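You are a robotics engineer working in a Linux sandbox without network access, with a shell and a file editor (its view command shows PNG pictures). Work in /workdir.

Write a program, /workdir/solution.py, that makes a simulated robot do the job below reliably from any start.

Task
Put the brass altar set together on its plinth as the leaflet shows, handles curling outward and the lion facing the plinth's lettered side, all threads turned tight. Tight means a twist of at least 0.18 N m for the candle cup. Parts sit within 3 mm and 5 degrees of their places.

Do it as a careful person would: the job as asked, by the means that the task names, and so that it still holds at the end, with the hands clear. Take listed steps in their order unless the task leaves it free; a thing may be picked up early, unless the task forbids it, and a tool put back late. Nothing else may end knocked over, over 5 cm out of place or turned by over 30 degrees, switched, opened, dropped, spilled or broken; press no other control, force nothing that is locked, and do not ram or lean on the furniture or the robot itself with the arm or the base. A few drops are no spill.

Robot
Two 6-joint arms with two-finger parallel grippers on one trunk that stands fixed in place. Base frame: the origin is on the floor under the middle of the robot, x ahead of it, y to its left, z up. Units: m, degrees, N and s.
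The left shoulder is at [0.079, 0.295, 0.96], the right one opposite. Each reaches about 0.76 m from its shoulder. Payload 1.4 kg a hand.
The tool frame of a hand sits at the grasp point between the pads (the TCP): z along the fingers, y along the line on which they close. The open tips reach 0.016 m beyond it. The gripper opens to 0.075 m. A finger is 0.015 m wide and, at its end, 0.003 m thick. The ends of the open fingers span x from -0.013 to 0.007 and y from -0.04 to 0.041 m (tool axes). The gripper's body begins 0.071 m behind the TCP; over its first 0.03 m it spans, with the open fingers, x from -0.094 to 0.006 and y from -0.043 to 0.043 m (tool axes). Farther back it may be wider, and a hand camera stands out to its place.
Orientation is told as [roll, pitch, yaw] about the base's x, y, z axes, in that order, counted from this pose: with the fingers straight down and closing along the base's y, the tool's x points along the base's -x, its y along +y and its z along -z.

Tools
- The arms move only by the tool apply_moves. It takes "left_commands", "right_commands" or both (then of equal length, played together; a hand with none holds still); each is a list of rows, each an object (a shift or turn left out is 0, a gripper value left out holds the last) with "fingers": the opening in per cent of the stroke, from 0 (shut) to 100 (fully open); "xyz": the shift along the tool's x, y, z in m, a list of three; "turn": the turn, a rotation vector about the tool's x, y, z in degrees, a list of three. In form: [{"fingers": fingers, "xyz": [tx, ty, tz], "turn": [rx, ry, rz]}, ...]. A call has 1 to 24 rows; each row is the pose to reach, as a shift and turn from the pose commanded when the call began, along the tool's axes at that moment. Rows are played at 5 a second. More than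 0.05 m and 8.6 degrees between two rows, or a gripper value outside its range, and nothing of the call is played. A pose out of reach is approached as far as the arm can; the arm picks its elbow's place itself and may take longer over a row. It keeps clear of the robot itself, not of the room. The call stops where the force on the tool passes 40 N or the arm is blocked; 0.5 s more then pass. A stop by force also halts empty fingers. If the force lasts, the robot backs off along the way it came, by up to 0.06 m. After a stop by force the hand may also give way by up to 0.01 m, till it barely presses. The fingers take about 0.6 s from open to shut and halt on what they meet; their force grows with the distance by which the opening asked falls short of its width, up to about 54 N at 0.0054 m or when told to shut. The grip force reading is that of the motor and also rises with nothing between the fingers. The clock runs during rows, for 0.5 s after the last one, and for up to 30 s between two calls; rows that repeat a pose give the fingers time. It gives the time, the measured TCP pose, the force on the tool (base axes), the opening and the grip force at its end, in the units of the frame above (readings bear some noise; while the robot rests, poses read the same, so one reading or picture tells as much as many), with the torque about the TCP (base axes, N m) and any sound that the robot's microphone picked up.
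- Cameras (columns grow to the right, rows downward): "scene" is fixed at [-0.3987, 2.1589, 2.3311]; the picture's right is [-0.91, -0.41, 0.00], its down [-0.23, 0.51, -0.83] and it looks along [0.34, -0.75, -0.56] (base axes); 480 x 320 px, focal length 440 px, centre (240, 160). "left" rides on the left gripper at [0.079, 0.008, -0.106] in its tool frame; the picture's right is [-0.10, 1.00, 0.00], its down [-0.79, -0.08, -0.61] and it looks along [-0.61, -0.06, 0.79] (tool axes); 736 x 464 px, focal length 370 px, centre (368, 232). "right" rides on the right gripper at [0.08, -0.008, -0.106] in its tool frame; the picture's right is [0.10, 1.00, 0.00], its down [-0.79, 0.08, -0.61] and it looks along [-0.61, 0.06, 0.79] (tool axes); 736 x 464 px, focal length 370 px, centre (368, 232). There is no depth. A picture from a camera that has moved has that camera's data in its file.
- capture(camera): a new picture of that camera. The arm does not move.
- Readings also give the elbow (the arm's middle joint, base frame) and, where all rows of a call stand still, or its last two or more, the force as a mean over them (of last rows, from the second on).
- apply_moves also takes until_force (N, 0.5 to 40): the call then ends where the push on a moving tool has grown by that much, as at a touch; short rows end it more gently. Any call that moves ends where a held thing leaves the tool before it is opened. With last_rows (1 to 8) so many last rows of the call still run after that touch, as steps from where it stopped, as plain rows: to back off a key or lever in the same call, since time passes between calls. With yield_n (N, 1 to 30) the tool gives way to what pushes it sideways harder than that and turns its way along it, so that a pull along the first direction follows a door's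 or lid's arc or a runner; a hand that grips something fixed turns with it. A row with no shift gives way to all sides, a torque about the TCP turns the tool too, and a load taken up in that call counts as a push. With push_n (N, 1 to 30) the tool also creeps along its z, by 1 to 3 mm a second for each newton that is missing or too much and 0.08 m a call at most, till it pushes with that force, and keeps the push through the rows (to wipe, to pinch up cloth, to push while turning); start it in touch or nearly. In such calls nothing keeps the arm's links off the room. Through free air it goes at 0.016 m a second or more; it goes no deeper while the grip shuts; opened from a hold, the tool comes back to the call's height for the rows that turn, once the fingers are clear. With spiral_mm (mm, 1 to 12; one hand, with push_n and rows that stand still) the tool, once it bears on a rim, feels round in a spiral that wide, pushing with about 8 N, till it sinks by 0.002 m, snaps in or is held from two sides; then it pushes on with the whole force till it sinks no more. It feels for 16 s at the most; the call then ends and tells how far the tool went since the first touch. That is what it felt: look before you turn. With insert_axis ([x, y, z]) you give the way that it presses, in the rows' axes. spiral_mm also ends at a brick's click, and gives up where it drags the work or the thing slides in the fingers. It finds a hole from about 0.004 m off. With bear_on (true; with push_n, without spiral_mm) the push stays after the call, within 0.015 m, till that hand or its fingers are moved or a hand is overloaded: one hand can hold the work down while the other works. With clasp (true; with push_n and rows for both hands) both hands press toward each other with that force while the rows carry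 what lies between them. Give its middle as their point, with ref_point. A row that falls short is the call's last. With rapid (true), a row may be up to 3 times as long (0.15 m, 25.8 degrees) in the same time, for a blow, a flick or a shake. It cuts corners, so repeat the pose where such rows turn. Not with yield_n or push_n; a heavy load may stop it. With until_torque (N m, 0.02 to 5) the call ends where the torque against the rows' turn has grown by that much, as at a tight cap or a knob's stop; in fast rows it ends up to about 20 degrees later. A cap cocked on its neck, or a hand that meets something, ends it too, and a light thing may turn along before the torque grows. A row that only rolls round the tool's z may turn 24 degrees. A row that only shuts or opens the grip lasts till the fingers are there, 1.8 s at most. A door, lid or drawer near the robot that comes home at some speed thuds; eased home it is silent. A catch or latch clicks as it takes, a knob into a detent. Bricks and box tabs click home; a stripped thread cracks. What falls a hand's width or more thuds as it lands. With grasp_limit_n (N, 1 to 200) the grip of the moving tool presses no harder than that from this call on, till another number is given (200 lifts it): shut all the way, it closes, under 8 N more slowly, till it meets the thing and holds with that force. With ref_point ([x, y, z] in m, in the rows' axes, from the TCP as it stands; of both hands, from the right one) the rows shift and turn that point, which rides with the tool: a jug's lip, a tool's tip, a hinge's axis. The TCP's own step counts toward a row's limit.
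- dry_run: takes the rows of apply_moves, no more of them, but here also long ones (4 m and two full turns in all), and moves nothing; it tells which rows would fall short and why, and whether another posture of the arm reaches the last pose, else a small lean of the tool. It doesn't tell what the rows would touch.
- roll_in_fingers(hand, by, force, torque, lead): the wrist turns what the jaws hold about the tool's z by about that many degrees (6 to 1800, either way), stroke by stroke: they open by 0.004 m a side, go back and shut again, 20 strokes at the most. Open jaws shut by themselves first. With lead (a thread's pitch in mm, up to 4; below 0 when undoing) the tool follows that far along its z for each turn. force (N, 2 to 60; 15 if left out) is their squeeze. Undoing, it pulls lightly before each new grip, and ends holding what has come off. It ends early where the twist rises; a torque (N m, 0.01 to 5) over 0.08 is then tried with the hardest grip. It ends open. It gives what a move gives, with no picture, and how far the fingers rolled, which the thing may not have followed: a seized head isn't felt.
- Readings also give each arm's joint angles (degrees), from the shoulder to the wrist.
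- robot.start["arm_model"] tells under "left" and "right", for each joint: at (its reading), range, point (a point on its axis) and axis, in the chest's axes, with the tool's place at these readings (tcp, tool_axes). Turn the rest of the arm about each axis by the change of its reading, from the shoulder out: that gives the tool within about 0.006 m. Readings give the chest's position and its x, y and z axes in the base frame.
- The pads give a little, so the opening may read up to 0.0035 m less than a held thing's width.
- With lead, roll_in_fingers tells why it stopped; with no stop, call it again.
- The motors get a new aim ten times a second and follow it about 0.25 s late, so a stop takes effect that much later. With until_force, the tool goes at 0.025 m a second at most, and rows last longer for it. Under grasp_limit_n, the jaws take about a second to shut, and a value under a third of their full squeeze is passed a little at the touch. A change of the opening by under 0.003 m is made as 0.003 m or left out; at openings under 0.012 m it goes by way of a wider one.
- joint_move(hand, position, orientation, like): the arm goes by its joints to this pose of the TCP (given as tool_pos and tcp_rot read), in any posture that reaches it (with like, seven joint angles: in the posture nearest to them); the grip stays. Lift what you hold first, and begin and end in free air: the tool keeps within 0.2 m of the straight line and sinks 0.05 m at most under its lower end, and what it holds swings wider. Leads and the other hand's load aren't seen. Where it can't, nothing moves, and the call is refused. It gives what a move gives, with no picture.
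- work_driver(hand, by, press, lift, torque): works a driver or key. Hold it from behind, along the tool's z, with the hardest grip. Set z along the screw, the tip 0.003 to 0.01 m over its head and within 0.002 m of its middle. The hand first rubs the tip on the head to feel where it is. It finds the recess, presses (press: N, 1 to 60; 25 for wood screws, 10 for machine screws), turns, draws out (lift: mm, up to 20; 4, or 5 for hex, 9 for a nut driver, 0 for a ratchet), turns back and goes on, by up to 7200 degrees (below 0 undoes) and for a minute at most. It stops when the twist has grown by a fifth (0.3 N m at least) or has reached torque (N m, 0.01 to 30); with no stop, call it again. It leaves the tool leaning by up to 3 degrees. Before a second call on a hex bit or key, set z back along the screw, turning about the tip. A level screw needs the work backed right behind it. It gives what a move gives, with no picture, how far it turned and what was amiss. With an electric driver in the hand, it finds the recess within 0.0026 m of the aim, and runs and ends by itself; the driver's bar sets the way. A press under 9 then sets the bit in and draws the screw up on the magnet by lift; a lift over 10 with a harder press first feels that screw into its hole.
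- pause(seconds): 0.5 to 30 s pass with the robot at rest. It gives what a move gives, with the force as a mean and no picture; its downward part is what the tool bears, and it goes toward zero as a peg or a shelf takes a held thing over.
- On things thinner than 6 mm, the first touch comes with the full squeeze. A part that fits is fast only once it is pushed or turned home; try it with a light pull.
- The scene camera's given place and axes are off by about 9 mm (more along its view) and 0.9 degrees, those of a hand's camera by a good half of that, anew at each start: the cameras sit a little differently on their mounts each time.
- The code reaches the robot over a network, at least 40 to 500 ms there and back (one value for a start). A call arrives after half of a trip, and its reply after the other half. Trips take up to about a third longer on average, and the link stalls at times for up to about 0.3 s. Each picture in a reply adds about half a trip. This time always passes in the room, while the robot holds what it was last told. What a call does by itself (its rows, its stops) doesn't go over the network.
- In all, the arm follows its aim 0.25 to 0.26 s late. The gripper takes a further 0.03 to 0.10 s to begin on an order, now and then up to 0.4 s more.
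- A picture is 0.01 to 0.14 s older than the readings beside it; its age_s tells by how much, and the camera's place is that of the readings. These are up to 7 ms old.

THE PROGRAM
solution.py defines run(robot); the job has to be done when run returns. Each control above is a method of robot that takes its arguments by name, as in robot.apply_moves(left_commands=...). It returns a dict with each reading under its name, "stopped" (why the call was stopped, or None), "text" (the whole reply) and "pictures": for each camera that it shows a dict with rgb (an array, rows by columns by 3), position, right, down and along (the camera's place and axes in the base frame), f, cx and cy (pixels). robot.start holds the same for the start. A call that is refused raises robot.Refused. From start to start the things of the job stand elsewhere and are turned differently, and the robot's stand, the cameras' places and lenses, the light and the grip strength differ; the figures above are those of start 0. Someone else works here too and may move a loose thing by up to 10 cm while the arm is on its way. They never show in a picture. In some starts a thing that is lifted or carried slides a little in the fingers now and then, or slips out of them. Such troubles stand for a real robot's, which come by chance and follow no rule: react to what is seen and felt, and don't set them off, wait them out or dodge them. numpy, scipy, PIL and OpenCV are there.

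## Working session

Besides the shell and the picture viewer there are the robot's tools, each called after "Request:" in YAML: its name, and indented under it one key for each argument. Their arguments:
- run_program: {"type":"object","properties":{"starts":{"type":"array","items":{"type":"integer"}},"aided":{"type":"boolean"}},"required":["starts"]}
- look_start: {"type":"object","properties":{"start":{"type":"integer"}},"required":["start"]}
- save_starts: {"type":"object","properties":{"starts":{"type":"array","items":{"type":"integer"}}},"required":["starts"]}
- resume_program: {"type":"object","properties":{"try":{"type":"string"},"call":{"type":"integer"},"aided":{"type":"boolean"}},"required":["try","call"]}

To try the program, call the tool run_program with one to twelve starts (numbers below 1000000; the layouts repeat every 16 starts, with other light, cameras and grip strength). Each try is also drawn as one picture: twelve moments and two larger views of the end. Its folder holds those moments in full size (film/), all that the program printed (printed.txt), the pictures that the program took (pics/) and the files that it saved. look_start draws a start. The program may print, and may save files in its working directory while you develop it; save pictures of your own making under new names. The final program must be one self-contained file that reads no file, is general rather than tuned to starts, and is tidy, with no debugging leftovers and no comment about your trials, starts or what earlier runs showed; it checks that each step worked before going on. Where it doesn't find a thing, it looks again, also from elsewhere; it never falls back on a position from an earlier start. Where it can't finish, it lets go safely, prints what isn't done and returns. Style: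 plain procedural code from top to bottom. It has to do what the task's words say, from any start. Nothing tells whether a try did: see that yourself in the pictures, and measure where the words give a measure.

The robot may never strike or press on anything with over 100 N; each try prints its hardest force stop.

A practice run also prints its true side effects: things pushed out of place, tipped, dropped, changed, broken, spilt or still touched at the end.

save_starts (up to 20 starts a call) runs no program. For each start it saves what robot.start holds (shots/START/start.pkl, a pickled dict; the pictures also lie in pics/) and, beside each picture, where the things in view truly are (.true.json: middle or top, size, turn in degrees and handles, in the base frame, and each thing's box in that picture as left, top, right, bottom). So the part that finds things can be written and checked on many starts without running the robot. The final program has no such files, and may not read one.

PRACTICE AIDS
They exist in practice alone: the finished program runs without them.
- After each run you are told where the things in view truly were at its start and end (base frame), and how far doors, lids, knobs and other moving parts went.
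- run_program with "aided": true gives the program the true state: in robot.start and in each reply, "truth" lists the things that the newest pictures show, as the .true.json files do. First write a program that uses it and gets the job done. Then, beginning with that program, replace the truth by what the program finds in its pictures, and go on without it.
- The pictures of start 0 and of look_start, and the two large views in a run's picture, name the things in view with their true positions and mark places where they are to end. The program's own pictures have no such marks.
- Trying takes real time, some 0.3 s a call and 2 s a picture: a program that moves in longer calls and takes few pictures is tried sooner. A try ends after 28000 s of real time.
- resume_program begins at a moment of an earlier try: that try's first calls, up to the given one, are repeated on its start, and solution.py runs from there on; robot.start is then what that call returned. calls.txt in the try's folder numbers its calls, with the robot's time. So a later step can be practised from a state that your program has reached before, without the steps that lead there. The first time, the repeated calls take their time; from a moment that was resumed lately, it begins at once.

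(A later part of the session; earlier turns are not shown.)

```bash
cd /workdir; grep -nE "MOVE|SETB|PLACED|SCREW|DRAW|CLEAR|forget|confirm|stopped|SHORT| miss " runs/056_start91/trace.txt | cut -c1-200 | sed -n 1,140p
```

```text
1:[3 11 19]   miss right 492.82 1.81 0.39 0.39
2:[4 13 21]   miss left 202.91 0.78 0.32 0.32
3:[6 15 24]   miss left 159.50 3.72 0.55 0.51
4:[8 17 27]   miss left 220.27 3.52 0.39 0.24
5:[10 19 30]   miss left 159.11 3.48 0.59 0.50
6:[12 21 32]   miss left 191.83 3.59 0.22 0.24
7:[14 23 35]   miss left 151.06 2.06 0.58 0.46
8:[16 27 40]   miss left 508.37 3.23 0.35 0.20
9:[19 31 44]   miss right 159.44 2.41 0.54 0.42
10:[21 33 47]   miss right 220.66 1.02 0.63 0.57
11:[23 35 50]   miss right 160.02 2.78 0.90 0.55
12:[25 37 54]   miss right 191.11 2.12 0.40 0.22
13:[27 39 57]   miss right 151.01 4.03 0.31 0.28
97:[28 39 423] MOVE censer left table 1.04 57.00 59.37 60.00
98:[29 73 458]   miss right 505.77 1.92 0.32 0.32
99:[31 77 464]   miss left 419.25 2.26 0.59 0.63
105:[43 92 500]   miss left 226.22 9.94 2.89 4.68
106:[44 98 513]   miss left 497.60 9.27 3.74 4.38
124:[63 115 556] MOVE censer left place 0.03 57.00 40.00 40.00
130:[76 139 603]   miss left 291.57 8.58 2.54 2.54
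132:[78 152 638]   miss right 654.46 2.98 0.60 0.34
148:[101 174 695] PLACED censer
151:[101 174 695] MOVE ash cup left place 0.19 58.00 35.07 35.00
152:[102 180 704]   miss right 365.82 1.94 0.63 0.31
153:[103 186 709]   miss right 541.87 2.88 0.37 0.39
154:[105 189 713]   miss left 209.31 2.21 0.66 0.24
160:[118 206 748]   miss left 241.92 4.63 0.96 1.16
162:[119 212 763]   miss right 647.79 3.53 0.49 0.29
187:[150 240 834] PLACED ash cup
190:[150 240 837] MOVE handle 1 right other hand 2.08 8.00 1.25 20.35
191:[151 248 847]   miss left 413.39 2.65 0.51 0.18
192:[154 256 857]   miss right 115.60 2.40 0.47 0.58
198:[164 268 878]   miss right 212.01 2.96 0.97 0.83
200:[168 280 900]   miss left 611.75 2.06 0.74 0.81
207:[180 290 921] MOVE handle 1 left place 0.19 14.00 71.06 29.40
208:[181 294 928]   miss right 382.82 2.11 0.57 0.29
209:[183 303 950]   miss left 331.14 4.08 0.31 0.56
211:[184 308 958]   miss right 656.07 2.76 0.40 0.33
232:[211 335 1032] PLACED handle 1
235:[211 335 1033] MOVE handle 2 left place 2.29 10.00 19.72 70.16
236:[212 347 1042]   miss right 657.41 2.40 0.22 0.36
237:[215 356 1050]   miss left 287.12 1.87 0.39 0.54
243:[226 371 1081]   miss left 275.29 4.50 0.86 0.85
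245:[227 376 1094]   miss right 685.29 3.10 0.24 0.34
269:[257 410 1196] PLACED handle 2
272:[257 410 1196] MOVE lid left place 0.85 20.00 9.99 10.24
273:[258 422 1211]   miss right 684.64 0.61 0.67 0.52
274:[260 428 1219]   miss left 283.18 2.27 0.25 0.45
280:[272 445 1255]   miss left 316.01 0.92 0.21 0.52
282:[274 452 1266]   miss right 676.67 4.62 0.78 0.63
299:[297 476 1343] PLACED lid
302:[297 476 1345] MOVE candlestick 1 right place 0.53 25.00 40.16 40.00
303:[298 483 1353]   miss left 431.52 3.52 0.35 0.25
304:[300 489 1360]   miss right 440.82 2.95 0.49 0.40
310:[312 506 1394]   miss right 348.88 32.95 6.15 5.39
311:[312 506 1394] SETBACK the right arm was stopped on its way: it fell short of its aim
313:[312 506 1394] MOVE candlestick 1 right place 0.03 25.00 45.48 39.47
314:[313 507 1398] SETBACK the right arm was stopped on its way: it fell short of its aim
316:[313 507 1398] MOVE candlestick 1 right place 0.03 25.00 46.07 39.47
317:[314 508 1402] SETBACK the right arm was stopped on its way: it fell short of its aim
318:[316 512 1413]   miss right 181.09 4.50 1.58 12.20
325:[322 518 1424] SETBACK the candlestick 1 met something on its way down
376:[381 572 1534]   miss right 446.76 6.05 0.48 0.37
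377:[384 576 1540]   miss left 160.17 2.25 0.58 0.42
378:[386 578 1543]   miss left 267.75 1.61 0.17 0.19
379:[388 581 1547]   miss left 186.92 1.89 0.61 0.38
380:[390 583 1549]   miss left 236.32 1.12 0.34 0.12
381:[392 585 1553]   miss left 183.60 2.55 0.34 0.32
382:[394 589 1557]   miss left 536.69 0.85 0.47 0.43
383:[397 593 1562]   miss right 158.53 2.36 0.74 0.48
384:[399 596 1566]   miss right 257.91 2.00 0.30 0.31
385:[401 598 1569]   miss right 185.53 2.24 0.71 0.49
386:[403 600 1575]   miss right 228.09 1.27 0.52 0.29
387:[405 602 1578]   miss right 181.93 3.15 0.40 0.42
417:[406 602 1670]   confirm candlestick 1 0.17 794
418:[406 602 1670] forget candlestick 1
419:[406 602 1673]   confirm candlestick 1 0.23 888
426:[406 602 1680] MOVE candlestick 1 left place 0.20 15.60 40.00 39.90
427:[407 637 1711]   miss right 530.82 2.53 0.69 0.48
428:[409 643 1720]   miss left 579.70 2.14 0.59 0.55
434:[421 663 1765]   miss left 180.80 5.84 2.71 2.25
436:[422 668 1774]   miss right 456.25 2.74 0.47 0.40
472:[470 734 1962] PLACED candlestick 1
475:[470 734 1964] MOVE candlestick 2 left place 0.68 25.00 60.13 59.88
476:[471 744 1974]   miss right 457.28 1.77 0.39 0.41
477:[473 751 1981]   miss left 166.83 2.36 0.49 0.62
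483:[485 766 2011]   miss left 160.05 5.22 1.23 2.84
484:[486 772 2019]   miss left 496.05 10.62 2.89 4.11
485:[487 777 2028]   miss left 511.27 12.28 1.31 2.23
487:[488 782 2039]   miss right 160.74 5.10 0.28 0.48
488:[489 788 2046]   miss right 744.03 2.10 0.36 0.46
509:[517 823 2150] PLACED candlestick 2
512:[517 823 2152] MOVE drip pan 1 right place 0.28 23.80 35.00 34.90
513:[518 831 2161]   miss left 314.18 2.29 0.84 0.34
514:[520 838 2171]   miss right 474.23 1.84 0.36 0.25
520:[533 854 2206]   miss right 314.18 2.33 0.57 0.75
522:[534 859 2214]   miss left 425.57 1.73 0.40 0.39
548:[567 891 2310] PLACED drip pan 1
551:[567 891 2311] MOVE drip pan 2 left place 0.33 23.80 40.02 39.90
552:[568 900 2322]   miss right 614.44 2.07 0.54 0.37
553:[570 908 2334]   miss left 255.09 2.37 0.41 0.22
559:[583 926 2373]   miss left 261.56 4.71 0.55 0.59
561:[584 932 2383]   miss right 667.93 3.25 0.28 0.47
584:[613 964 2484] PLACED drip pan 2
587:[613 964 2485] MOVE candle cup 1 left place 0.29 29.50 44.37 34.90
588:[614 974 2500]   miss right 666.88 0.85 0.50 0.36
589:[616 980 2508]   miss left 424.14 3.16 0.30 0.35
595:[629 998 2544]   miss left 201.18 2.59 0.85 0.72
597:[630 1002 2553]   miss right 414.78 1.69 0.61 0.50
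615:[654 1032 2653] PLACED candle cup 1
618:[654 1032 2653] SCREW left 152 40.00 32
619:[655 1040 2663]   miss right 415.82 1.21 0.41 0.40
663:[735 1314 3267] stopped stopped in row 24 (left hand): the torque grew by the amount asked; th
677:[751 1333 3322] SCREWED candle cup 1 True -0.20
679:[751 1333 3323] MOVE candle cup 2 left place 0.18 29.50 44.32 34.89
680:[753 1338 3330]   miss left 305.01 0.56 0.52 0.40
686:[764 1358 3373]   miss left 221.80 2.69 0.96 1.33
688:[765 1361 3378]   miss right 136.22 2.74 0.53 0.53
689:[766 1366 3386]   miss right 738.87 6.22 0.40 0.38
709:[792 1393 3469] PLACED candle cup 2
712:[792 1393 3470] SCREW left 216 10.00 108
713:[793 1400 3478]   miss right 168.39 4.06 0.93 0.70
714:[794 1405 3485]   miss right 701.56 6.46 0.40 0.17
753:[861 1665 4142] stopped stopped in row 8 (left hand): the torque grew by the amount asked; the
766:[876 1683 4189] SCREWED candle cup 2 True -0.28
767:[881 1690 4196]   miss left 283.40 2.45 0.53 0.51
768:[883 1692 4200]   miss left 214.89 4.47 0.24 0.65
769:[885 1695 4204]   miss left 243.35 1.11 0.79 0.37
770:[887 1697 4207]   miss left 143.77 4.38 0.65 0.63
771:[889 1699 4210]   miss left 199.44 0.32 0.35 0.37
772:[893 1705 4218]   miss left 505.20 3.37 0.59 0.63
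773:[896 1709 4223]   miss right 212.14 3.38 0.55 0.46
774:[898 1711 4226]   miss right 235.05 1.44 0.81 0.51
775:[900 1713 4229]   miss right 145.12 1.90 0.43 0.28
776:[902 1715 4232]   miss right 192.35 2.30 0.24 0.39
806:[906 1743 4281]   miss right 498.17 1.82 0.70 0.50
```

```bash
cd /workdir && grep -E "MOVE|SETB|PLACED|SCREWED|DRAW|CLEAR|forget|confirm|misfit|review" runs/056_start88/trace.txt | cut -c1-330; ls runs/056_start88 runs/056_start88/film; ls runs/056_start88/pics | tail -12
```

```text
[28 40 436] MOVE censer left place 0.03 57.00 39.82 40.00
[33 78 490] SETBACK the censer is not where it should be
[62 113 575] review 13 censer 0.01/988 ash cup 0.94/235 handle 1 0.94/361 handle 2 0.95/217 lid 0.93/203 candlestick 1 0.96/1019 candlestick 2 0.92/808 drip pan 1 0.99/368 drip pan 2 0.92/521 candle cup 1 0.99/240 candle cup 2 0.99/355 plinth 0.99/1137 rings 0.83/859
[62 113 576]   confirm censer 0.04 961
[62 113 576] forget censer
[62 113 577]   confirm censer 0.04 1097
[62 113 577]   misfit lid [ 78.23 126.73 -38.2 ] 126.13
[62 113 577]   misfit candlestick 1 [ 117.21 -198.4   -26.86] 11.20
[62 113 577]   misfit candlestick 2 [ 174.34 -332.1   -27.25] 34.70
[62 113 577]   misfit drip pan 1 [-234.01    6.59 -104.36] 0.12
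[62 113 577]   misfit drip pan 2 [-188.54  -61.15 -104.69] 0.31
[62 113 577]   misfit candle cup 1 [-241.73  188.37 -122.78] 78.58
[62 113 577]   misfit candle cup 2 [ -33.6   240.51 -123.31] 79.31
[62 113 585] MOVE censer left place 0.04 57.00 40.00 39.81
[99 184 717] PLACED censer
[99 184 717]   misfit censer [-1.05 -0.16 -0.42] 0.21
[99 184 718] MOVE ash cup left place 0.19 58.00 35.00 34.90
[146 250 861] PLACED ash cup
[146 250 861]   misfit ash cup [-0.08 -0.76 -0.26] 0.13
[146 250 864] MOVE handle 1 left other hand 2.22 8.00 1.17 20.16
[174 304 951] MOVE handle 1 right place 0.15 14.00 70.10 49.35
[205 344 1039] PLACED handle 1
[205 344 1039]   misfit handle 1 [ 0.28 -0.09  0.27] 0.62
[205 344 1042] MOVE handle 2 left other hand 3.46 8.00 1.13 44.41
[240 401 1145] MOVE handle 2 right place 1.47 14.00 82.63 57.64
[269 441 1272] PLACED handle 2
[269 441 1272]   misfit handle 2 [-0.04 -0.04  0.71] 0.90
[269 441 1274] MOVE lid left place 1.31 58.00 20.32 19.99
[334 557 1571] PLACED lid
[334 557 1571]   misfit lid [-0.13 -0.98 -0.11] 0.89
[334 557 1576] MOVE candlestick 1 right place 0.53 25.00 40.00 40.00
[371 624 1746] PLACED candlestick 1
[371 624 1746]   misfit candlestick 1 [-0.12  0.61  0.52] 0.34
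[371 624 1747] MOVE candlestick 2 left place 0.61 25.00 49.73 49.80
[411 704 1929] PLACED candlestick 2
[411 704 1929]   misfit candlestick 2 [ 0.85 -0.04  0.16] 0.39
[411 704 1930] MOVE drip pan 1 left place 0.27 23.80 35.00 34.79
[454 773 2058] PLACED drip pan 1
[454 773 2058]   misfit drip pan 1 [ 0.37  0.19 -0.63] 0.30
[454 773 2060] MOVE drip pan 2 left place 0.27 23.80 35.11 34.79
[501 854 2272] PLACED drip pan 2
[501 854 2272]   misfit drip pan 2 [-0.41  0.05 -0.66] 0.20
[501 854 2274] MOVE candle cup 1 left place 0.24 29.50 29.46 49.85
[539 928 2442] PLACED candle cup 1
[539 928 2442]   misfit candle cup 1 [-0.28 -0.99  0.  ] 0.39
[625 1243 3114] SCREWED candle cup 1 True -0.45
[625 1243 3115] MOVE candle cup 2 left place 0.74 29.50 11.09 79.96
[663 1300 3255] PLACED candle cup 2
[663 1300 3255]   misfit candle cup 2 [-0.84  2.49 -0.01] 2.64
[745 1589 3967] SCREWED candle cup 2 True 0.18
[774 1626 4040] review 11 censer 0.73/632 ash cup 0.92/58 handle 1 0.97/270 handle 2 0.98/392 lid 0.83/539 candlestick 1 0.81/270 candlestick 2 0.83/282 drip pan 1 0.90/322 drip pan 2 0.97/353 candle cup 1 0.97/258 candle cup 2 0.95/168 plinth 0.98/515 rings 0.79/211
runs/056_start88:
calls.log
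calls.txt
ck
film
film.png
obs
pics
printed.txt
snaps
solution.py
trace.txt

runs/056_start88/film:
00_0s.png
01_40s.png
02_107s.png
03_178s.png
04_261s.png
05_363s.png
06_572s.png
07_798s.png
08_1047s.png
09_1231s.png
10_1447s.png
11_1650s.png
821_right.json
821_right.png
823_right.json
823_right.png
825_right.json
825_right.png
827_right.json
827_right.png
829_right.json
829_right.png
831_right.json
831_right.png
```

```bash
cd /workdir && sed -n 300,326p runs/056_start91/trace.txt | cut -c1-260; sed -n 376,378p runs/056_start91/trace.txt | cut -c1-260; sed -n 415,427p runs/056_start91/trace.txt | cut -c1-300; head -3 runs/056_start91/calls.log | cut -c1-300; cat tmp/sh.py; ls runs/056_start91/snaps | head -100 | tr '\n' ' '
```

```text
[297 476 1343]   misfit lid [-0.25 -0.31 -0.34] 0.70
[297 476 1343] CK candlestick 1
[297 476 1345] MOVE candlestick 1 right place 0.53 25.00 40.16 40.00
[298 483 1353]   miss left 431.52 3.52 0.35 0.25
[300 489 1360]   miss right 440.82 2.95 0.49 0.40
[301 489 1363]   see [1.41 1.43] candlestick 2 0.78/196 candlestick 1 0.83/295 [-0.18  0.02  0.04  0.03  0.02 -0.01] [-0.16  0.06  0.06  0.2   0.13  0.09]
[303 492 1367]   see [1.46] candlestick 2 0.77/111 candlestick 1 0.85/335 [-0.2   0.09  0.02 -0.05  0.06 -0.04] [-0.07  0.2   0.03  0.09  0.17  0.  ]
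[308 497 1374] grasp error [ 2.02 -0.07  1.02 -0.18  0.27 -0.08]
[309 498 1375] closed 24.80 25.00 50.20
[311 499 1380]   see [1.45 1.44] candlestick 2 0.75/76 candlestick 1 0.84/293 [-0.21  0.17  0.13  0.05  0.07 -0.06] [ 0.09 -0.01 -0.72 -0.14 -0.26 -0.27]
[312 506 1394]   miss right 348.88 32.95 6.15 5.39
[312 506 1394] SETBACK the right arm was stopped on its way: it fell short of its aim
[312 506 1394] CK candlestick 1
[312 506 1394] MOVE candlestick 1 right place 0.03 25.00 45.48 39.47
[313 507 1398] SETBACK the right arm was stopped on its way: it fell short of its aim
[313 507 1398] CK candlestick 1
[313 507 1398] MOVE candlestick 1 right place 0.03 25.00 46.07 39.47
[314 508 1402] SETBACK the right arm was stopped on its way: it fell short of its aim
[316 512 1413]   miss right 181.09 4.50 1.58 12.20
[316 512 1413]   lower [-1.19  1.56 35.6 ] 0.00 1.58 [-3.1, -4.3, 27.0]
[317 513 1415]   lower [-2.37  6.41 35.28] 1.67 2.36 [-3.4, -3.3, 27.0]
[318 514 1417]   lower [-2.21  8.42 35.19] 2.74 2.57 [-3.5, -2.2, 28.7]
[319 515 1418]   lower [-1.4   9.72 34.67] 2.86 2.70 [-5.2, -3.2, 30.2]
[320 516 1420]   lower [-0.43 11.01 34.62] 4.01 2.65 [-3.8, -1.3, 30.8]
[321 517 1422]   lower [-0.35 10.57 34.55] 5.95 2.73 [-3.2, 1.0, 28.3]
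[322 518 1424] SETBACK the candlestick 1 met something on its way down
[324 520 1428]   lower [-1.52 -2.38 35.51] 0.00 1.08 [0.3, 2.0, 21.6]
[381 572 1534]   miss right 446.76 6.05 0.48 0.37
[384 576 1540]   miss left 160.17 2.25 0.58 0.42
[386 578 1543]   miss left 267.75 1.61 0.17 0.19
[406 602 1635]   lock right 0.88 [ 0.03  0.12  0.41 -0.42  0.16 -0.15]
[406 602 1667] review 14 censer 0.76/775 ash cup 0.94/45 handle 1 0.96/300 handle 2 0.98/330 lid 0.94/375 candlestick 1 0.09/779 candlestick 2 0.98/749 drip pan 1 0.91/379 drip pan 2 0.98/311 candle cup 1 0.95/454 candle cup 2 0.97/303 plinth 0.99/866 rings 0.84/307
[406 602 1670]   confirm candlestick 1 0.17 794
[406 602 1670] forget candlestick 1
[406 602 1673]   confirm candlestick 1 0.23 888
[406 602 1673]   misfit candlestick 2 [ 135.36 -436.35  -26.83] 4.20
[406 602 1673]   misfit drip pan 2 [  53.49  283.49 -104.82] 0.58
[406 602 1673]   misfit candle cup 2 [-277.89  414.83 -123.28] 78.69
[406 602 1676]   try candlestick 0.88 0.00 [ 0.36 -0.05] 0.89 773 0.85
[406 602 1677]   try candlestick 0.52 97.52 [ 0.78 -0.61] 0.20 365 0.13
[406 602 1677] CK candlestick 1
[406 602 1680] MOVE candlestick 1 left place 0.20 15.60 40.00 39.90
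[407 637 1711]   miss right 530.82 2.53 0.69 0.48
1 left 1 [0.1, 0.5, 0.7] [0.02, -0.02, 0.01] [4.9, -1.1, 0.0, 109.0, 71.9, 90.0, 4.7] 0.075 
2 right 1 [0.6, -0.2, 0.5] [-0.01, -0.04, 0.02] [45.8, 20.5, 0.0, 83.6, 75.7, 90.2, 45.6] 0.075 
3 right 15 [1.1, -1.4, 0.7] [0.0, 0.04, 0.03] [-52.1, -3.2, 0.0, 100.3, 70.0, 90.1, -24.7] 0.075 
# montage of snaps: sh.py RUNPREFIX first last [cols scale]
import sys,glob,cv2,numpy as np,os
d=sorted(glob.glob('/workdir/runs/%s*'%sys.argv[1]))[0]
fs=sorted(glob.glob(d+'/snaps/*.jpg'))
sel=[]
for a in sys.argv[2].split(','):
    lo,hi=(a.split('-')*2)[:2]; sel+=[f for f in fs if int(lo)<=int(os.path.basename(f)[:4])<=int(hi)]
cols=int(sys.argv[3]) if len(sys.argv)>3 else 3; sc=float(sys.argv[4]) if len(sys.argv)>4 else 0.6
ims=[cv2.resize(cv2.imread(f),None,fx=sc,fy=sc,interpolation=cv2.INTER_AREA if sc<1 else cv2.INTER_CUBIC) for f in sel]
while len(ims)%cols: ims.append(np.zeros_like(ims[0]))
cv2.imwrite('/workdir/tmp/m.png',np.vstack([np.hstack(ims[r:r+cols]) for r in range(0,len(ims),cols)])); print(len(sel))
0032a.jpg 0034a.jpg 0042a.jpg 0045a.jpg 0063a.jpg 0066a.jpg 0068a.jpg 0075a.jpg 0080a.jpg 0080b.jpg 0084a.jpg 0084b.jpg 0096a.jpg 0096b.jpg 0101a.jpg 0101b.jpg 0106a.jpg 0108a.jpg 0117a.jpg 0121a.jpg 0121b.jpg 0124a.jpg 0124b.jpg 0145a.jpg 0145b.jpg 0150a.jpg 0150b.jpg 0155a.jpg 0157a.jpg 0163a.jpg 0165a.jpg 0169a.jpg 0171a.jpg 0180a.jpg 0186a.jpg 0186b.jpg 0189a.jpg 0189b.jpg 0206a.jpg 0206b.jpg 0211a.jpg 0211b.jpg 0216a.jpg 0218a.jpg 0225a.jpg 0229a.jpg 0229b.jpg 0232a.jpg 0232b.jpg 0252a.jpg 0252b.jpg 0257a.jpg 0257b.jpg 0261a.jpg 0263a.jpg 0270a.jpg 0276a.jpg 0276b.jpg 0279a.jpg 0279b.jpg 0292a.jpg 0292b.jpg 0297a.jpg 0297b.jpg 0301a.jpg 0303a.jpg 0311a.jpg 0410a.jpg 0412a.jpg 0419a.jpg 0424a.jpg 0424b.jpg 0428a.jpg 0428b.jpg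 0442a.jpg 0442b.jpg 0445a.jpg 0445b.jpg 0449a.jpg 0449b.jpg 0465a.jpg 0465b.jpg 0470a.jpg 0470b.jpg 0474a.jpg 0477a.jpg 0484a.jpg 0491a.jpg 0491b.jpg 0495a.jpg 0495b.jpg 0512a.jpg 0512b.jpg 0517a.jpg 0517b.jpg 0521a.jpg 0523a.jpg 0532a.jpg 0536a.jpg 0536b.jpg 
```

View /workdir/runs/056_start88/film.png

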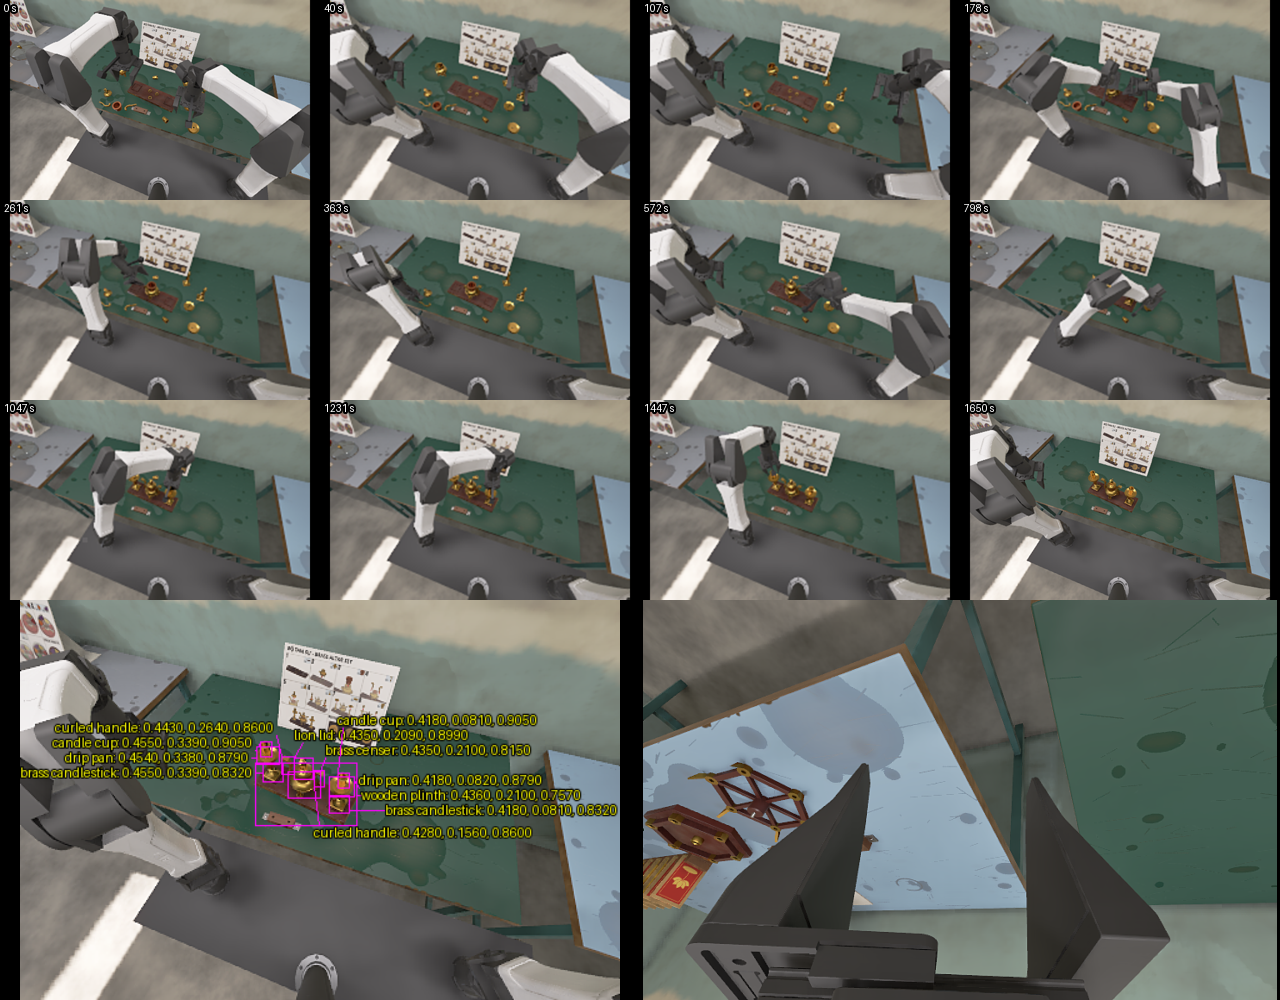

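```bash
cd /workdir && sed -n 308,330p runs/056_start91/calls.log | cut -c1-330; sed -n 326,345p runs/056_start91/trace.txt | cut -c1-200; sed -n 360,376p runs/056_start91/trace.txt | cut -c1-200; grep -n "" runs/056_start91/calls.txt | sed -n 335,350p | cut -c1-200; cat dev/devtools.py | sed -n 1,56p | cut -c1-220
```

```text
395 right 4 [-0.9, 0.9, -2.5] [-0.04, -0.02, -0.01] [-47.3, 4.5, 0.0, 94.8, 77.7, 86.3, -45.9] 0.075 
397 right 5 [-1.7, 0.8, -0.9] [0.01, 0.02, 0.04] [-27.2, 10.2, 0.0, 88.7, 61.2, 85.8, -10.0] 0.075 
399 right 7 [1.9, 1.0, 0.7] [-0.01, -0.01, 0.0] [16.7, 7.8, 0.0, 91.9, 59.7, 97.4, 20.4] 0.075 
401 right 5 [1.5, -0.1, 1.7] [-0.02, -0.03, -0.01] [5.6, -11.7, 0.0, 110.8, 81.4, 89.3, 0.6] 0.075 
403 right 7 [-1.4, -1.1, -1.1] [0.02, -0.01, 0.0] [51.3, 13.5, 0.0, 85.2, 81.8, 88.5, 33.1] 0.075 
405 right 5 [1.5, 2.4, 1.8] [-0.05, 0.03, -0.03] [40.5, 23.7, 0.0, 72.0, 61.3, 101.9, 26.7] 0.075 
407 right 16 [0.5, 0.1, 0.1] [0.0, -0.02, 0.0] [-52.1, -3.1, 0.0, 100.1, 69.4, 90.2, -24.9] 0.075 
408 left 1 [-0.2, 0.8, 0.7] [-0.02, -0.05, -0.03] [-51.9, -3.3, 0.0, 100.3, 69.8, 90.0, -24.9] 0.0316 
409 left 22 [1.3, 0.3, 0.4] [0.0, 0.01, 0.01] [26.7, 41.7, 0.0, 88.0, 49.7, 49.1, 81.3] 0.0316 
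411 left 4 [0.3, -0.5, 0.0] [0.04, 0.0, -0.02] [29.6, 43.8, 0.0, 90.8, 42.4, 48.3, 85.5] 0.0316 
413 left 1 [0.1, 1.0, 0.3] [0.02, -0.01, -0.03] [30.4, 44.2, 0.0, 91.0, 41.5, 48.3, 86.3] 0.0316 
414 left 1 [-2.4, 1.4, 0.9] [0.04, -0.02, 0.03] [30.3, 44.4, 0.0, 90.7, 41.5, 48.3, 86.3] 0.0316 
415 left 2 [-0.3, -0.7, 1.4] [0.03, -0.03, 0.01] [31.3, 45.3, 0.0, 91.2, 39.3, 48.3, 87.6] 0.0316 
416 left 1 [1.0, -0.5, 0.8] [0.01, -0.03, -0.01] [31.9, 45.9, 0.0, 91.4, 37.9, 48.3, 88.4] 0.0316 
417 left 1 [-1.6, 1.0, -0.6] [-0.02, 0.04, 0.0] [31.9, 46.2, 0.0, 91.2, 38.3, 48.2, 88.4] 0.0167 
418 left 4 [0.0, 0.1, -4.2] [-0.05, -0.01, -0.01] [32.0, 43.9, 0.0, 90.0, 42.1, 49.2, 88.4] 0.0167 
420 left 14 [2.4, -2.3, -2.5] [0.08, 0.09, 0.07] [43.8, 31.2, 0.0, 85.8, 47.6, 73.4, 27.6] 0.0167 
421 left 24 [-1.8, 1.6, -2.4] [0.01, 0.06, 0.01] [48.3, 45.2, 0.0, 79.6, 46.5, 126.9, -102.6] 0.0167 
422 right 13 [0.3, -0.3, 1.1] [-0.02, 0.02, 0.0] [-4.2, 57.2, 0.0, 83.0, 54.4, 14.5, -16.3] 0.075 
425 left 1 [-1.8, 2.0, -1.3] [0.0, 0.02, 0.0] [48.2, 46.3, 0.0, 80.5, 45.1, 129.0, -102.6] 0.0167 
426 left 1 [-1.5, 3.1, -2.2] [-0.05, 0.06, -0.05] [48.1, 46.7, 0.0, 80.0, 45.2, 129.6, -102.6] 0.0167 
429 left 1 [1.3, -1.7, -3.2] [-0.02, 0.02, -0.02] [48.1, 46.7, 0.0, 80.6, 44.7, 129.8, -102.6] 0.0167 
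430 left 1 [-1.6, 2.0, -1.2] [-0.03, 0.02, -0.04] [48.1, 46.8, 0.0, 80.8, 44.4, 129.8, -102.6] 0.0167 
[324 520 1428]   lower [-1.52 -2.38 35.51] 0.00 1.08 [0.3, 2.0, 21.6]
[325 520 1430]   lower [-1.77 -4.03 33.24] -0.26 1.29 [0.4, 1.5, 23.9]
[326 521 1431]   lower [-2.06 -3.23 32.81] 1.44 1.07 [-1.3, -2.6, 29.0]
[327 522 1432]   lower [-2.3  -1.83 32.09] 1.99 0.51 [-5.7, -5.0, 34.6]
[328 523 1433]   lower [-2.12  2.45 32.09] 3.00 1.02 [-6.1, -4.5, 34.0]
[329 524 1434]   lower [-2.02  3.45 32.13] 3.62 1.27 [-7.4, -3.4, 34.1]
[330 525 1436]   lower [-1.43  7.07 32.07] 5.56 1.76 [-6.2, -1.9, 34.9]
[331 526 1437]   lower [-1.35  7.37 31.82] 7.31 1.93 [-7.2, -1.6, 35.4]
[332 526 1439]   lower [-0.97  7.06 32.39] 5.07 1.84 [-5.8, 0.9, 28.4]
[333 527 1441]   lower [-1.1   6.94 32.04] 6.72 1.74 [-5.5, -1.2, 32.1]
[334 528 1442]   lower [-1.62  2.79 32.26] 4.72 1.10 [-5.1, -0.3, 29.4]
[335 529 1444]   lower [-1.84  2.6  31.55] 6.00 0.88 [-6.1, -2.3, 34.9]
[336 530 1446]   lower [-1.81  1.79 31.85] 4.80 0.70 [-6.4, -1.6, 30.3]
[337 531 1447]   lower [-1.43  1.2  31.23] 6.18 0.55 [-7.8, -1.9, 36.9]
[338 532 1448]   lower [-1.22  0.99 31.68] 4.95 0.52 [-7.0, -1.7, 33.3]
[339 533 1450]   lower [-1.17  1.3  31.16] 6.43 0.46 [-8.6, -4.2, 36.2]
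[340 534 1452]   lower [-0.97  1.2  31.66] 5.00 0.46 [-6.4, -1.6, 31.5]
[341 534 1454]   lower [-0.71  1.1  31.26] 6.60 0.50 [-6.9, -2.6, 34.8]
[342 535 1456]   lower [-0.97 -0.66 31.71] 4.95 0.23 [-5.9, -2.3, 32.1]
[343 536 1458]   lower [-1.14 -0.76 30.71] 5.95 0.30 [-7.4, -3.9, 36.5]
[358 549 1488]   lower [ 0.92  1.97 29.21] 6.38 0.43 [-4.1, -4.7, 36.9]
[359 550 1490]   lower [ 0.49  2.07 29.44] 4.73 0.52 [-3.8, -3.3, 33.4]
[360 551 1492]   lower [ 0.54  1.05 29.11] 4.80 0.43 [-3.2, -3.1, 33.2]
[361 552 1494]   lower [-0.83  1.25 29.09] 5.18 0.44 [-2.2, -3.6, 32.6]
[362 553 1496]   lower [-0.61  0.94 28.7 ] 5.18 0.37 [-5.0, -4.7, 34.3]
[363 553 1499]   lower [-0.06  0.88 28.31] 5.19 0.44 [-5.0, -4.3, 36.1]
[364 554 1501]   lower [ 0.06  0.58 28.41] 5.69 0.38 [-3.7, -3.6, 35.2]
[365 555 1502]   lower [-1.09  2.07 28.04] 7.32 0.63 [-5.6, -4.5, 36.6]
[366 556 1504]   lower [-0.57  1.76 28.64] 5.10 0.57 [-4.2, -3.7, 30.8]
[367 557 1506]   lower [ 0.34  1.05 28.84] 5.71 0.50 [-3.2, -2.7, 30.9]
[368 558 1508]   lower [-0.57  0.95 28.39] 5.66 0.35 [-4.0, -3.9, 34.0]
[369 559 1510]   lower [-0.67  0.95 28.39] 6.06 0.35 [-3.2, -3.7, 33.3]
[370 560 1512]   lower [-1.26 -0.16 28.42] 4.53 0.20 [-4.5, -5.2, 31.0]
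[371 560 1514]   lower [-0.85 -1.15 28.07] 4.57 0.35 [-4.9, -4.2, 32.4]
[372 561 1516]   lower [-1.15 -1.02 27.64] 4.55 0.57 [-7.0, -5.2, 34.8]
[373 562 1518]   lower [-1.   -0.94 27.85] 4.71 0.48 [-4.0, -4.2, 36.3]
[381 572 1534]   miss right 446.76 6.05 0.48 0.37
335:335 529.1 s apply_moves
336:336 530.0 s apply_moves
337:337 530.9 s apply_moves
338:338 531.8 s apply_moves
339:339 532.6 s apply_moves
340:340 533.5 s apply_moves
341:341 534.4 s apply_moves
342:342 535.2 s apply_moves
343:343 536.1 s apply_moves
344:344 537.0 s apply_moves
345:345 537.8 s apply_moves
346:346 538.7 s apply_moves
347:347 539.6 s apply_moves
348:348 540.4 s apply_moves
349:349 541.3 s apply_moves
350:350 542.1 s apply_moves
"""dev-only helpers"""
import pickle, time, os, sys
import numpy as np, cv2
cv2.setNumThreads(1)
np.set_printoptions(precision=2,suppress=True,linewidth=200)
LOG=dict(f=None,t0=time.time(),n=0,t=0,echo=False)
def trace(*a):
    a=[('%.2f'%x if isinstance(x,(float,np.floating)) else x) for x in a]
    if LOG['echo']: return print('[%.1f]'%(time.time()-LOG['t0']),*a)
    if LOG['f'] is None: LOG['f']=open('trace.txt','w')
    print('[%d %.0f %.0f]'%(LOG['n'],LOG['t'],time.time()-LOG['t0']),*a,file=LOG['f'],flush=True)
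class Spy:
    def __init__(s,robot): s.r=robot; s.start=robot.start; s.Refused=robot.Refused
    def __getattr__(s,k):
        def f(**kw):
            LOG['n']+=1; r=getattr(s.r,k)(**kw); LOG['t']=r.get('time',LOG['t']); LOG['last']=r
            if k!='capture' and 'left_ft_force' in r:
                if 'c' not in LOG: LOG['c']=open('calls.log','w')
                h='right' if 'right_commands' in kw or kw.get('hand')=='right' else 'left'
                print(LOG['n'],h,len(kw.get(h+'_commands',[])),*[r[h+x] for x in('_ft_force','_ft_torque','_joint angles','_opening')],(r['stopped'] or '')[:60],file=LOG['c'],flush=True)
            return r
        return f
def snap(views,focus,G):
    """overlay pictures, upright"""
    if LOG['echo']: return
    os.makedirs('snaps',exist_ok=True); c0=time.process_time()
    for k,v in enumerate(G['each'](views)):
        im=v['rgb'][:,:,::-1].copy()
        for n in G['known']()+G['PLINTH']:
            l=G['outline'](v,n,4)
            if l:
                for u,o in zip(l['u'],l['outer']): cv2.circle(im,tuple(np.int32(u*16)),12,(255,255,0) if o else (255,0,255),-1,cv2.LINE_AA,4)
        im=im[::-1,::-1].copy(); cv2.putText(im,'%d %s'%(LOG['n'],focus),(5,455),0,0.7,(0,0,255),2)
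        cv2.imwrite('snaps/%04d%s.jpg'%(LOG['n'],'abcdefghijklmnop'[k]),im)
def checkpoint(tag,G):
    if LOG['echo']: return
    os.makedirs('ck',exist_ok=True)
    F={n:{k:x for k,x in f.items() if k!='model'} for n,f in G['FRAMES'].items()}
    S={k:x for k,x in G['STATE'].items() if k not in('robot','reply')}
    pickle.dump((F,G['ARMS'],S,LOG['n']),open('ck/%04d.pkl'%LOG['n'],'wb')); trace('CK',tag)
def load_ck(path,G):
    F,A,S,n,*rest=pickle.load(open(path,'rb')); G['FRAMES'].clear()
    for k,f in F.items(): G['FRAMES'][k]=dict(f,model=G['MODELS'].get(f['kind']))
    G['ARMS'].update(A); G['STATE'].update(dict(balks=0,cleared=[],last_seen={},random=np.random.default_rng(0)),**S); LOG['n']=n; return rest
def resumed(robot,G):
    if not robot.start['time']>0.5: return False
    load_ck(open('/workdir/tmp/resume.txt').read().strip(),G); G['STATE']['robot']=robot; G['take_readings'](robot.start); [a.pop('aimed',None) for a in G['ARMS'].values()]; return True
def dump(views,focus,wide,G):
    if LOG['echo']: return
    os.makedirs('obs',exist_ok=True)
    F={n:{k:x for k,x in f.items() if k!='model'} for n,f in G['FRAMES'].items()}
    S={k:x for k,x in G['STATE'].items() if k not in('robot','reply')}
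    pickle.dump((F,G['ARMS'],S,LOG['n'],[(cv2.imencode('.png',v['rgb'])[1],v['hand'],v['readings']) for v in views],focus,wide),open('obs/%04d.pkl'%LOG['n'],'wb'))
def experiment(G):
    if not os.path.exists('/workdir/tmp/exp_on'): return False
    exec(open('/workdir/tmp/exp.py').read(),G); return True
```

View /workdir/runs/056_start91/film.png

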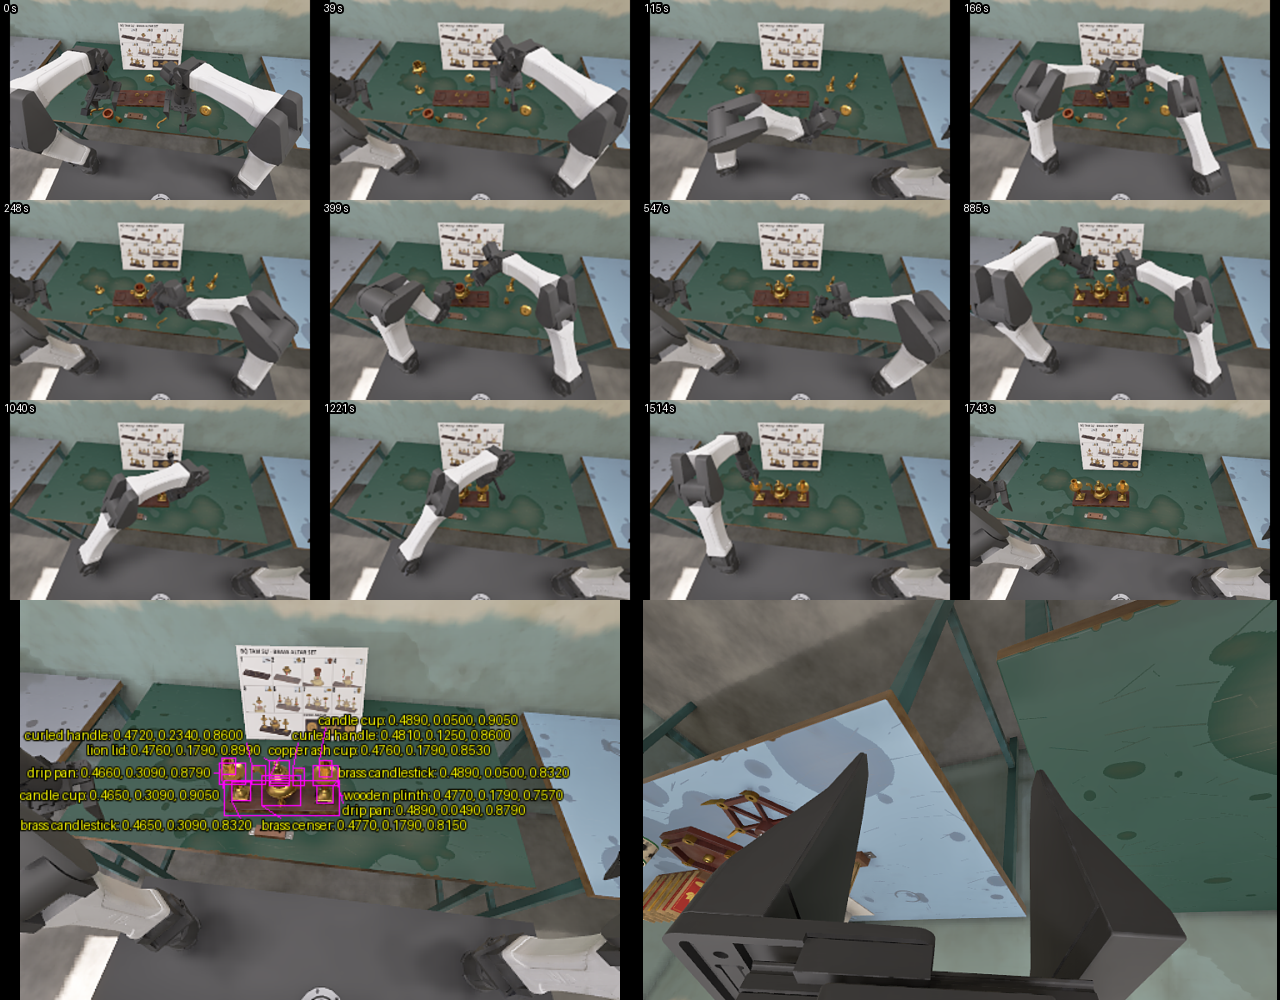

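```bash
cd /workdir && awk '$1>=306 && $1<=326' runs/056_start91/calls.log | cut -c1-250; awk '$1>=370 && $1<=382' runs/056_start91/calls.log | cut -c1-250; ls runs/056_start91/film; ls runs/056_start91/pics | tr '\n' ' ' | cut -c1-200
```

```text
306 right 1 [-3.7, -0.6, 1.1] [-0.04, -0.01, -0.04] [2.8, 52.7, 0.0, 75.3, 12.4, 89.2, -0.8] 0.0412 
307 right 1 [-2.3, -0.5, 0.3] [0.03, 0.01, 0.01] [2.9, 52.7, 0.0, 75.3, 12.4, 89.2, -0.7] 0.0412 
308 right 1 [0.7, -0.8, 0.3] [0.02, 0.02, -0.05] [2.9, 52.8, 0.0, 75.8, 12.0, 89.2, -0.7] 0.0412 
309 right 1 [-0.6, -0.1, 1.3] [0.07, 0.0, 0.01] [2.9, 52.8, 0.0, 75.6, 12.2, 89.3, -0.7] 0.0248 
310 right 4 [-0.5, 0.1, -3.8] [-0.01, 0.0, -0.01] [3.0, 51.1, 0.0, 74.5, 16.9, 89.3, -0.7] 0.0248 
312 right 21 [-2.3, -1.2, 9.1] [-0.06, 0.06, -0.01] [37.1, 41.7, 0.0, 80.5, 12.9, 80.2, -11.2] 0.0232 
313 right 2 [-0.7, 1.1, 12.7] [-0.02, 0.06, -0.02] [37.1, 42.6, 0.0, 80.3, 11.7, 79.9, -10.9] 0.0229 
314 right 2 [0.9, 3.1, 16.4] [0.03, 0.02, -0.06] [37.0, 42.7, 0.0, 80.9, 11.0, 79.7, -10.8] 0.0229 
315 left 1 [-0.9, -1.5, -0.3] [0.02, -0.05, -0.01] [-52.4, -2.6, 0.0, 99.7, 70.0, 90.1, -25.3] 0.0744 
316 right 12 [-3.1, -4.3, 27.0] [0.0, -0.28, -0.14] [31.0, 16.8, 0.0, 128.7, 0.7, 54.3, -40.5] 0.0232 
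317 right 1 [-3.4, -3.3, 27.0] [0.03, -0.27, -0.06] [31.4, 17.0, 0.0, 129.0, -0.7, 53.8, -40.2] 0.0232 
318 right 1 [-3.5, -2.2, 28.7] [0.03, -0.26, -0.09] [31.5, 17.1, 0.0, 129.4, -1.7, 53.8, -39.9] 0.0232 
319 right 1 [-5.2, -3.2, 30.2] [0.1, -0.24, -0.06] [31.6, 17.2, 0.0, 129.6, -2.6, 53.8, -39.6] 0.0232 
320 right 1 [-3.8, -1.3, 30.8] [0.07, -0.17, 0.01] [31.7, 17.4, 0.0, 129.6, -3.2, 54.0, -39.2] 0.0232 
321 right 1 [-3.2, 1.0, 28.3] [0.26, -0.22, 0.02] [31.7, 17.2, 0.0, 129.9, -3.5, 54.1, -39.3] 0.0232 
322 right 1 [-6.6, -0.1, 29.5] [0.23, -0.21, 0.06] [31.7, 17.4, 0.0, 129.6, -3.0, 54.2, -39.2] 0.0232 
323 left 1 [0.1, 0.3, -0.8] [0.0, 0.0, 0.05] [-52.5, -2.6, 0.0, 99.7, 70.0, 90.1, -25.3] 0.0744 
324 right 1 [0.3, 2.0, 21.6] [0.32, 0.15, 0.13] [30.6, 15.9, 0.0, 129.8, -0.1, 54.2, -40.6] 0.0232 
325 right 1 [0.4, 1.5, 23.9] [0.17, 0.35, 0.12] [30.2, 16.1, 0.0, 130.4, -1.0, 54.0, -40.0] 0.0232 
326 right 1 [-1.3, -2.6, 29.0] [0.05, 0.14, -0.12] [30.3, 16.1, 0.0, 130.8, -1.7, 53.9, -39.9] 0.0232 
370 right 1 [-4.5, -5.2, 31.0] [0.32, -0.37, 0.05] [30.4, 17.2, 0.0, 131.0, -3.4, 53.4, -40.6] 0.0232 
371 right 1 [-4.9, -4.2, 32.4] [0.29, -0.43, 0.07] [30.2, 17.3, 0.0, 130.8, -3.0, 53.4, -40.6] 0.0232 
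372 right 1 [-7.0, -5.2, 34.8] [0.25, -0.38, 0.03] [30.3, 17.4, 0.0, 130.6, -2.7, 53.5, -40.5] 0.0232 
373 right 1 [-4.0, -4.2, 36.3] [0.19, -0.23, 0.13] [30.3, 17.3, 0.0, 130.7, -2.9, 53.5, -40.4] 0.0232 
374 right 1 [-0.9, -1.4, 26.1] [0.35, -0.05, 0.21] [30.4, 16.9, 0.0, 131.0, -2.9, 54.3, -40.4] 0.0232 
375 right 1 [0.3, -0.4, 0.7] [0.0, -0.02, 0.03] [30.5, 18.4, 0.0, 131.5, 10.0, 63.4, -40.3] 0.0412 
376 right 3 [2.1, 1.1, -1.2] [-0.03, -0.03, 0.0] [29.1, 16.9, 0.0, 131.8, 16.1, 66.1, -40.6] 0.0412 
377 right 3 [0.9, 0.2, -1.8] [0.01, -0.04, -0.05] [25.6, 8.7, 0.0, 131.0, 24.1, 63.5, -45.3] 0.0412 
378 right 1 [1.6, 0.9, -0.8] [0.03, -0.01, 0.0] [25.4, 8.5, 0.0, 130.9, 24.4, 63.1, -45.7] 0.075 
381 right 15 [-0.5, 0.5, -1.5] [0.02, 0.0, 0.01] [-52.7, -2.8, 0.0, 100.8, 68.9, 90.2, -25.9] 0.075 
382 left 5 [-1.3, 0.0, -1.3] [0.01, 0.02, 0.06] [-48.5, 2.3, 0.0, 96.6, 75.1, 85.6, -51.1] 0.0744 
00_0s.png
01_39s.png
02_115s.png
03_166s.png
04_248s.png
05_399s.png
06_547s.png
07_885s.png
08_1040s.png
09_1221s.png
10_1514s.png
11_1743s.png
000_left.json 000_left.png 000_right.json 000_right.png 000_scene.json 000_scene.png 007_left.json 007_left.png 009_left.json 009_left.png 011_left.json 011_left.png 014_left.json 014_left.png 016_lef
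```

```bash
cd /workdir && python3 -c "
import cv2,glob,numpy as np
f=glob.glob('runs/056_start91/film/06_*')[0]; im=cv2.imread(f); print(im.shape)
h,w=im.shape[:2]
c=cv2.resize(im[int(h*0.3):int(h*0.8),int(w*0.35):int(w*0.85)],None,fx=3,fy=3,interpolation=cv2.INTER_CUBIC)
s=cv2.imread('runs/056_start91/snaps/0311a.jpg')
H=max(c.shape[0],s.shape[0]); pad=lambda a:np.vstack([a,np.zeros((H-a.shape[0],a.shape[1],3),np.uint8)])
cv2.imwrite('tmp/m.png',np.hstack([pad(c),pad(s)]))"
```

```text
(400, 640, 3)
```

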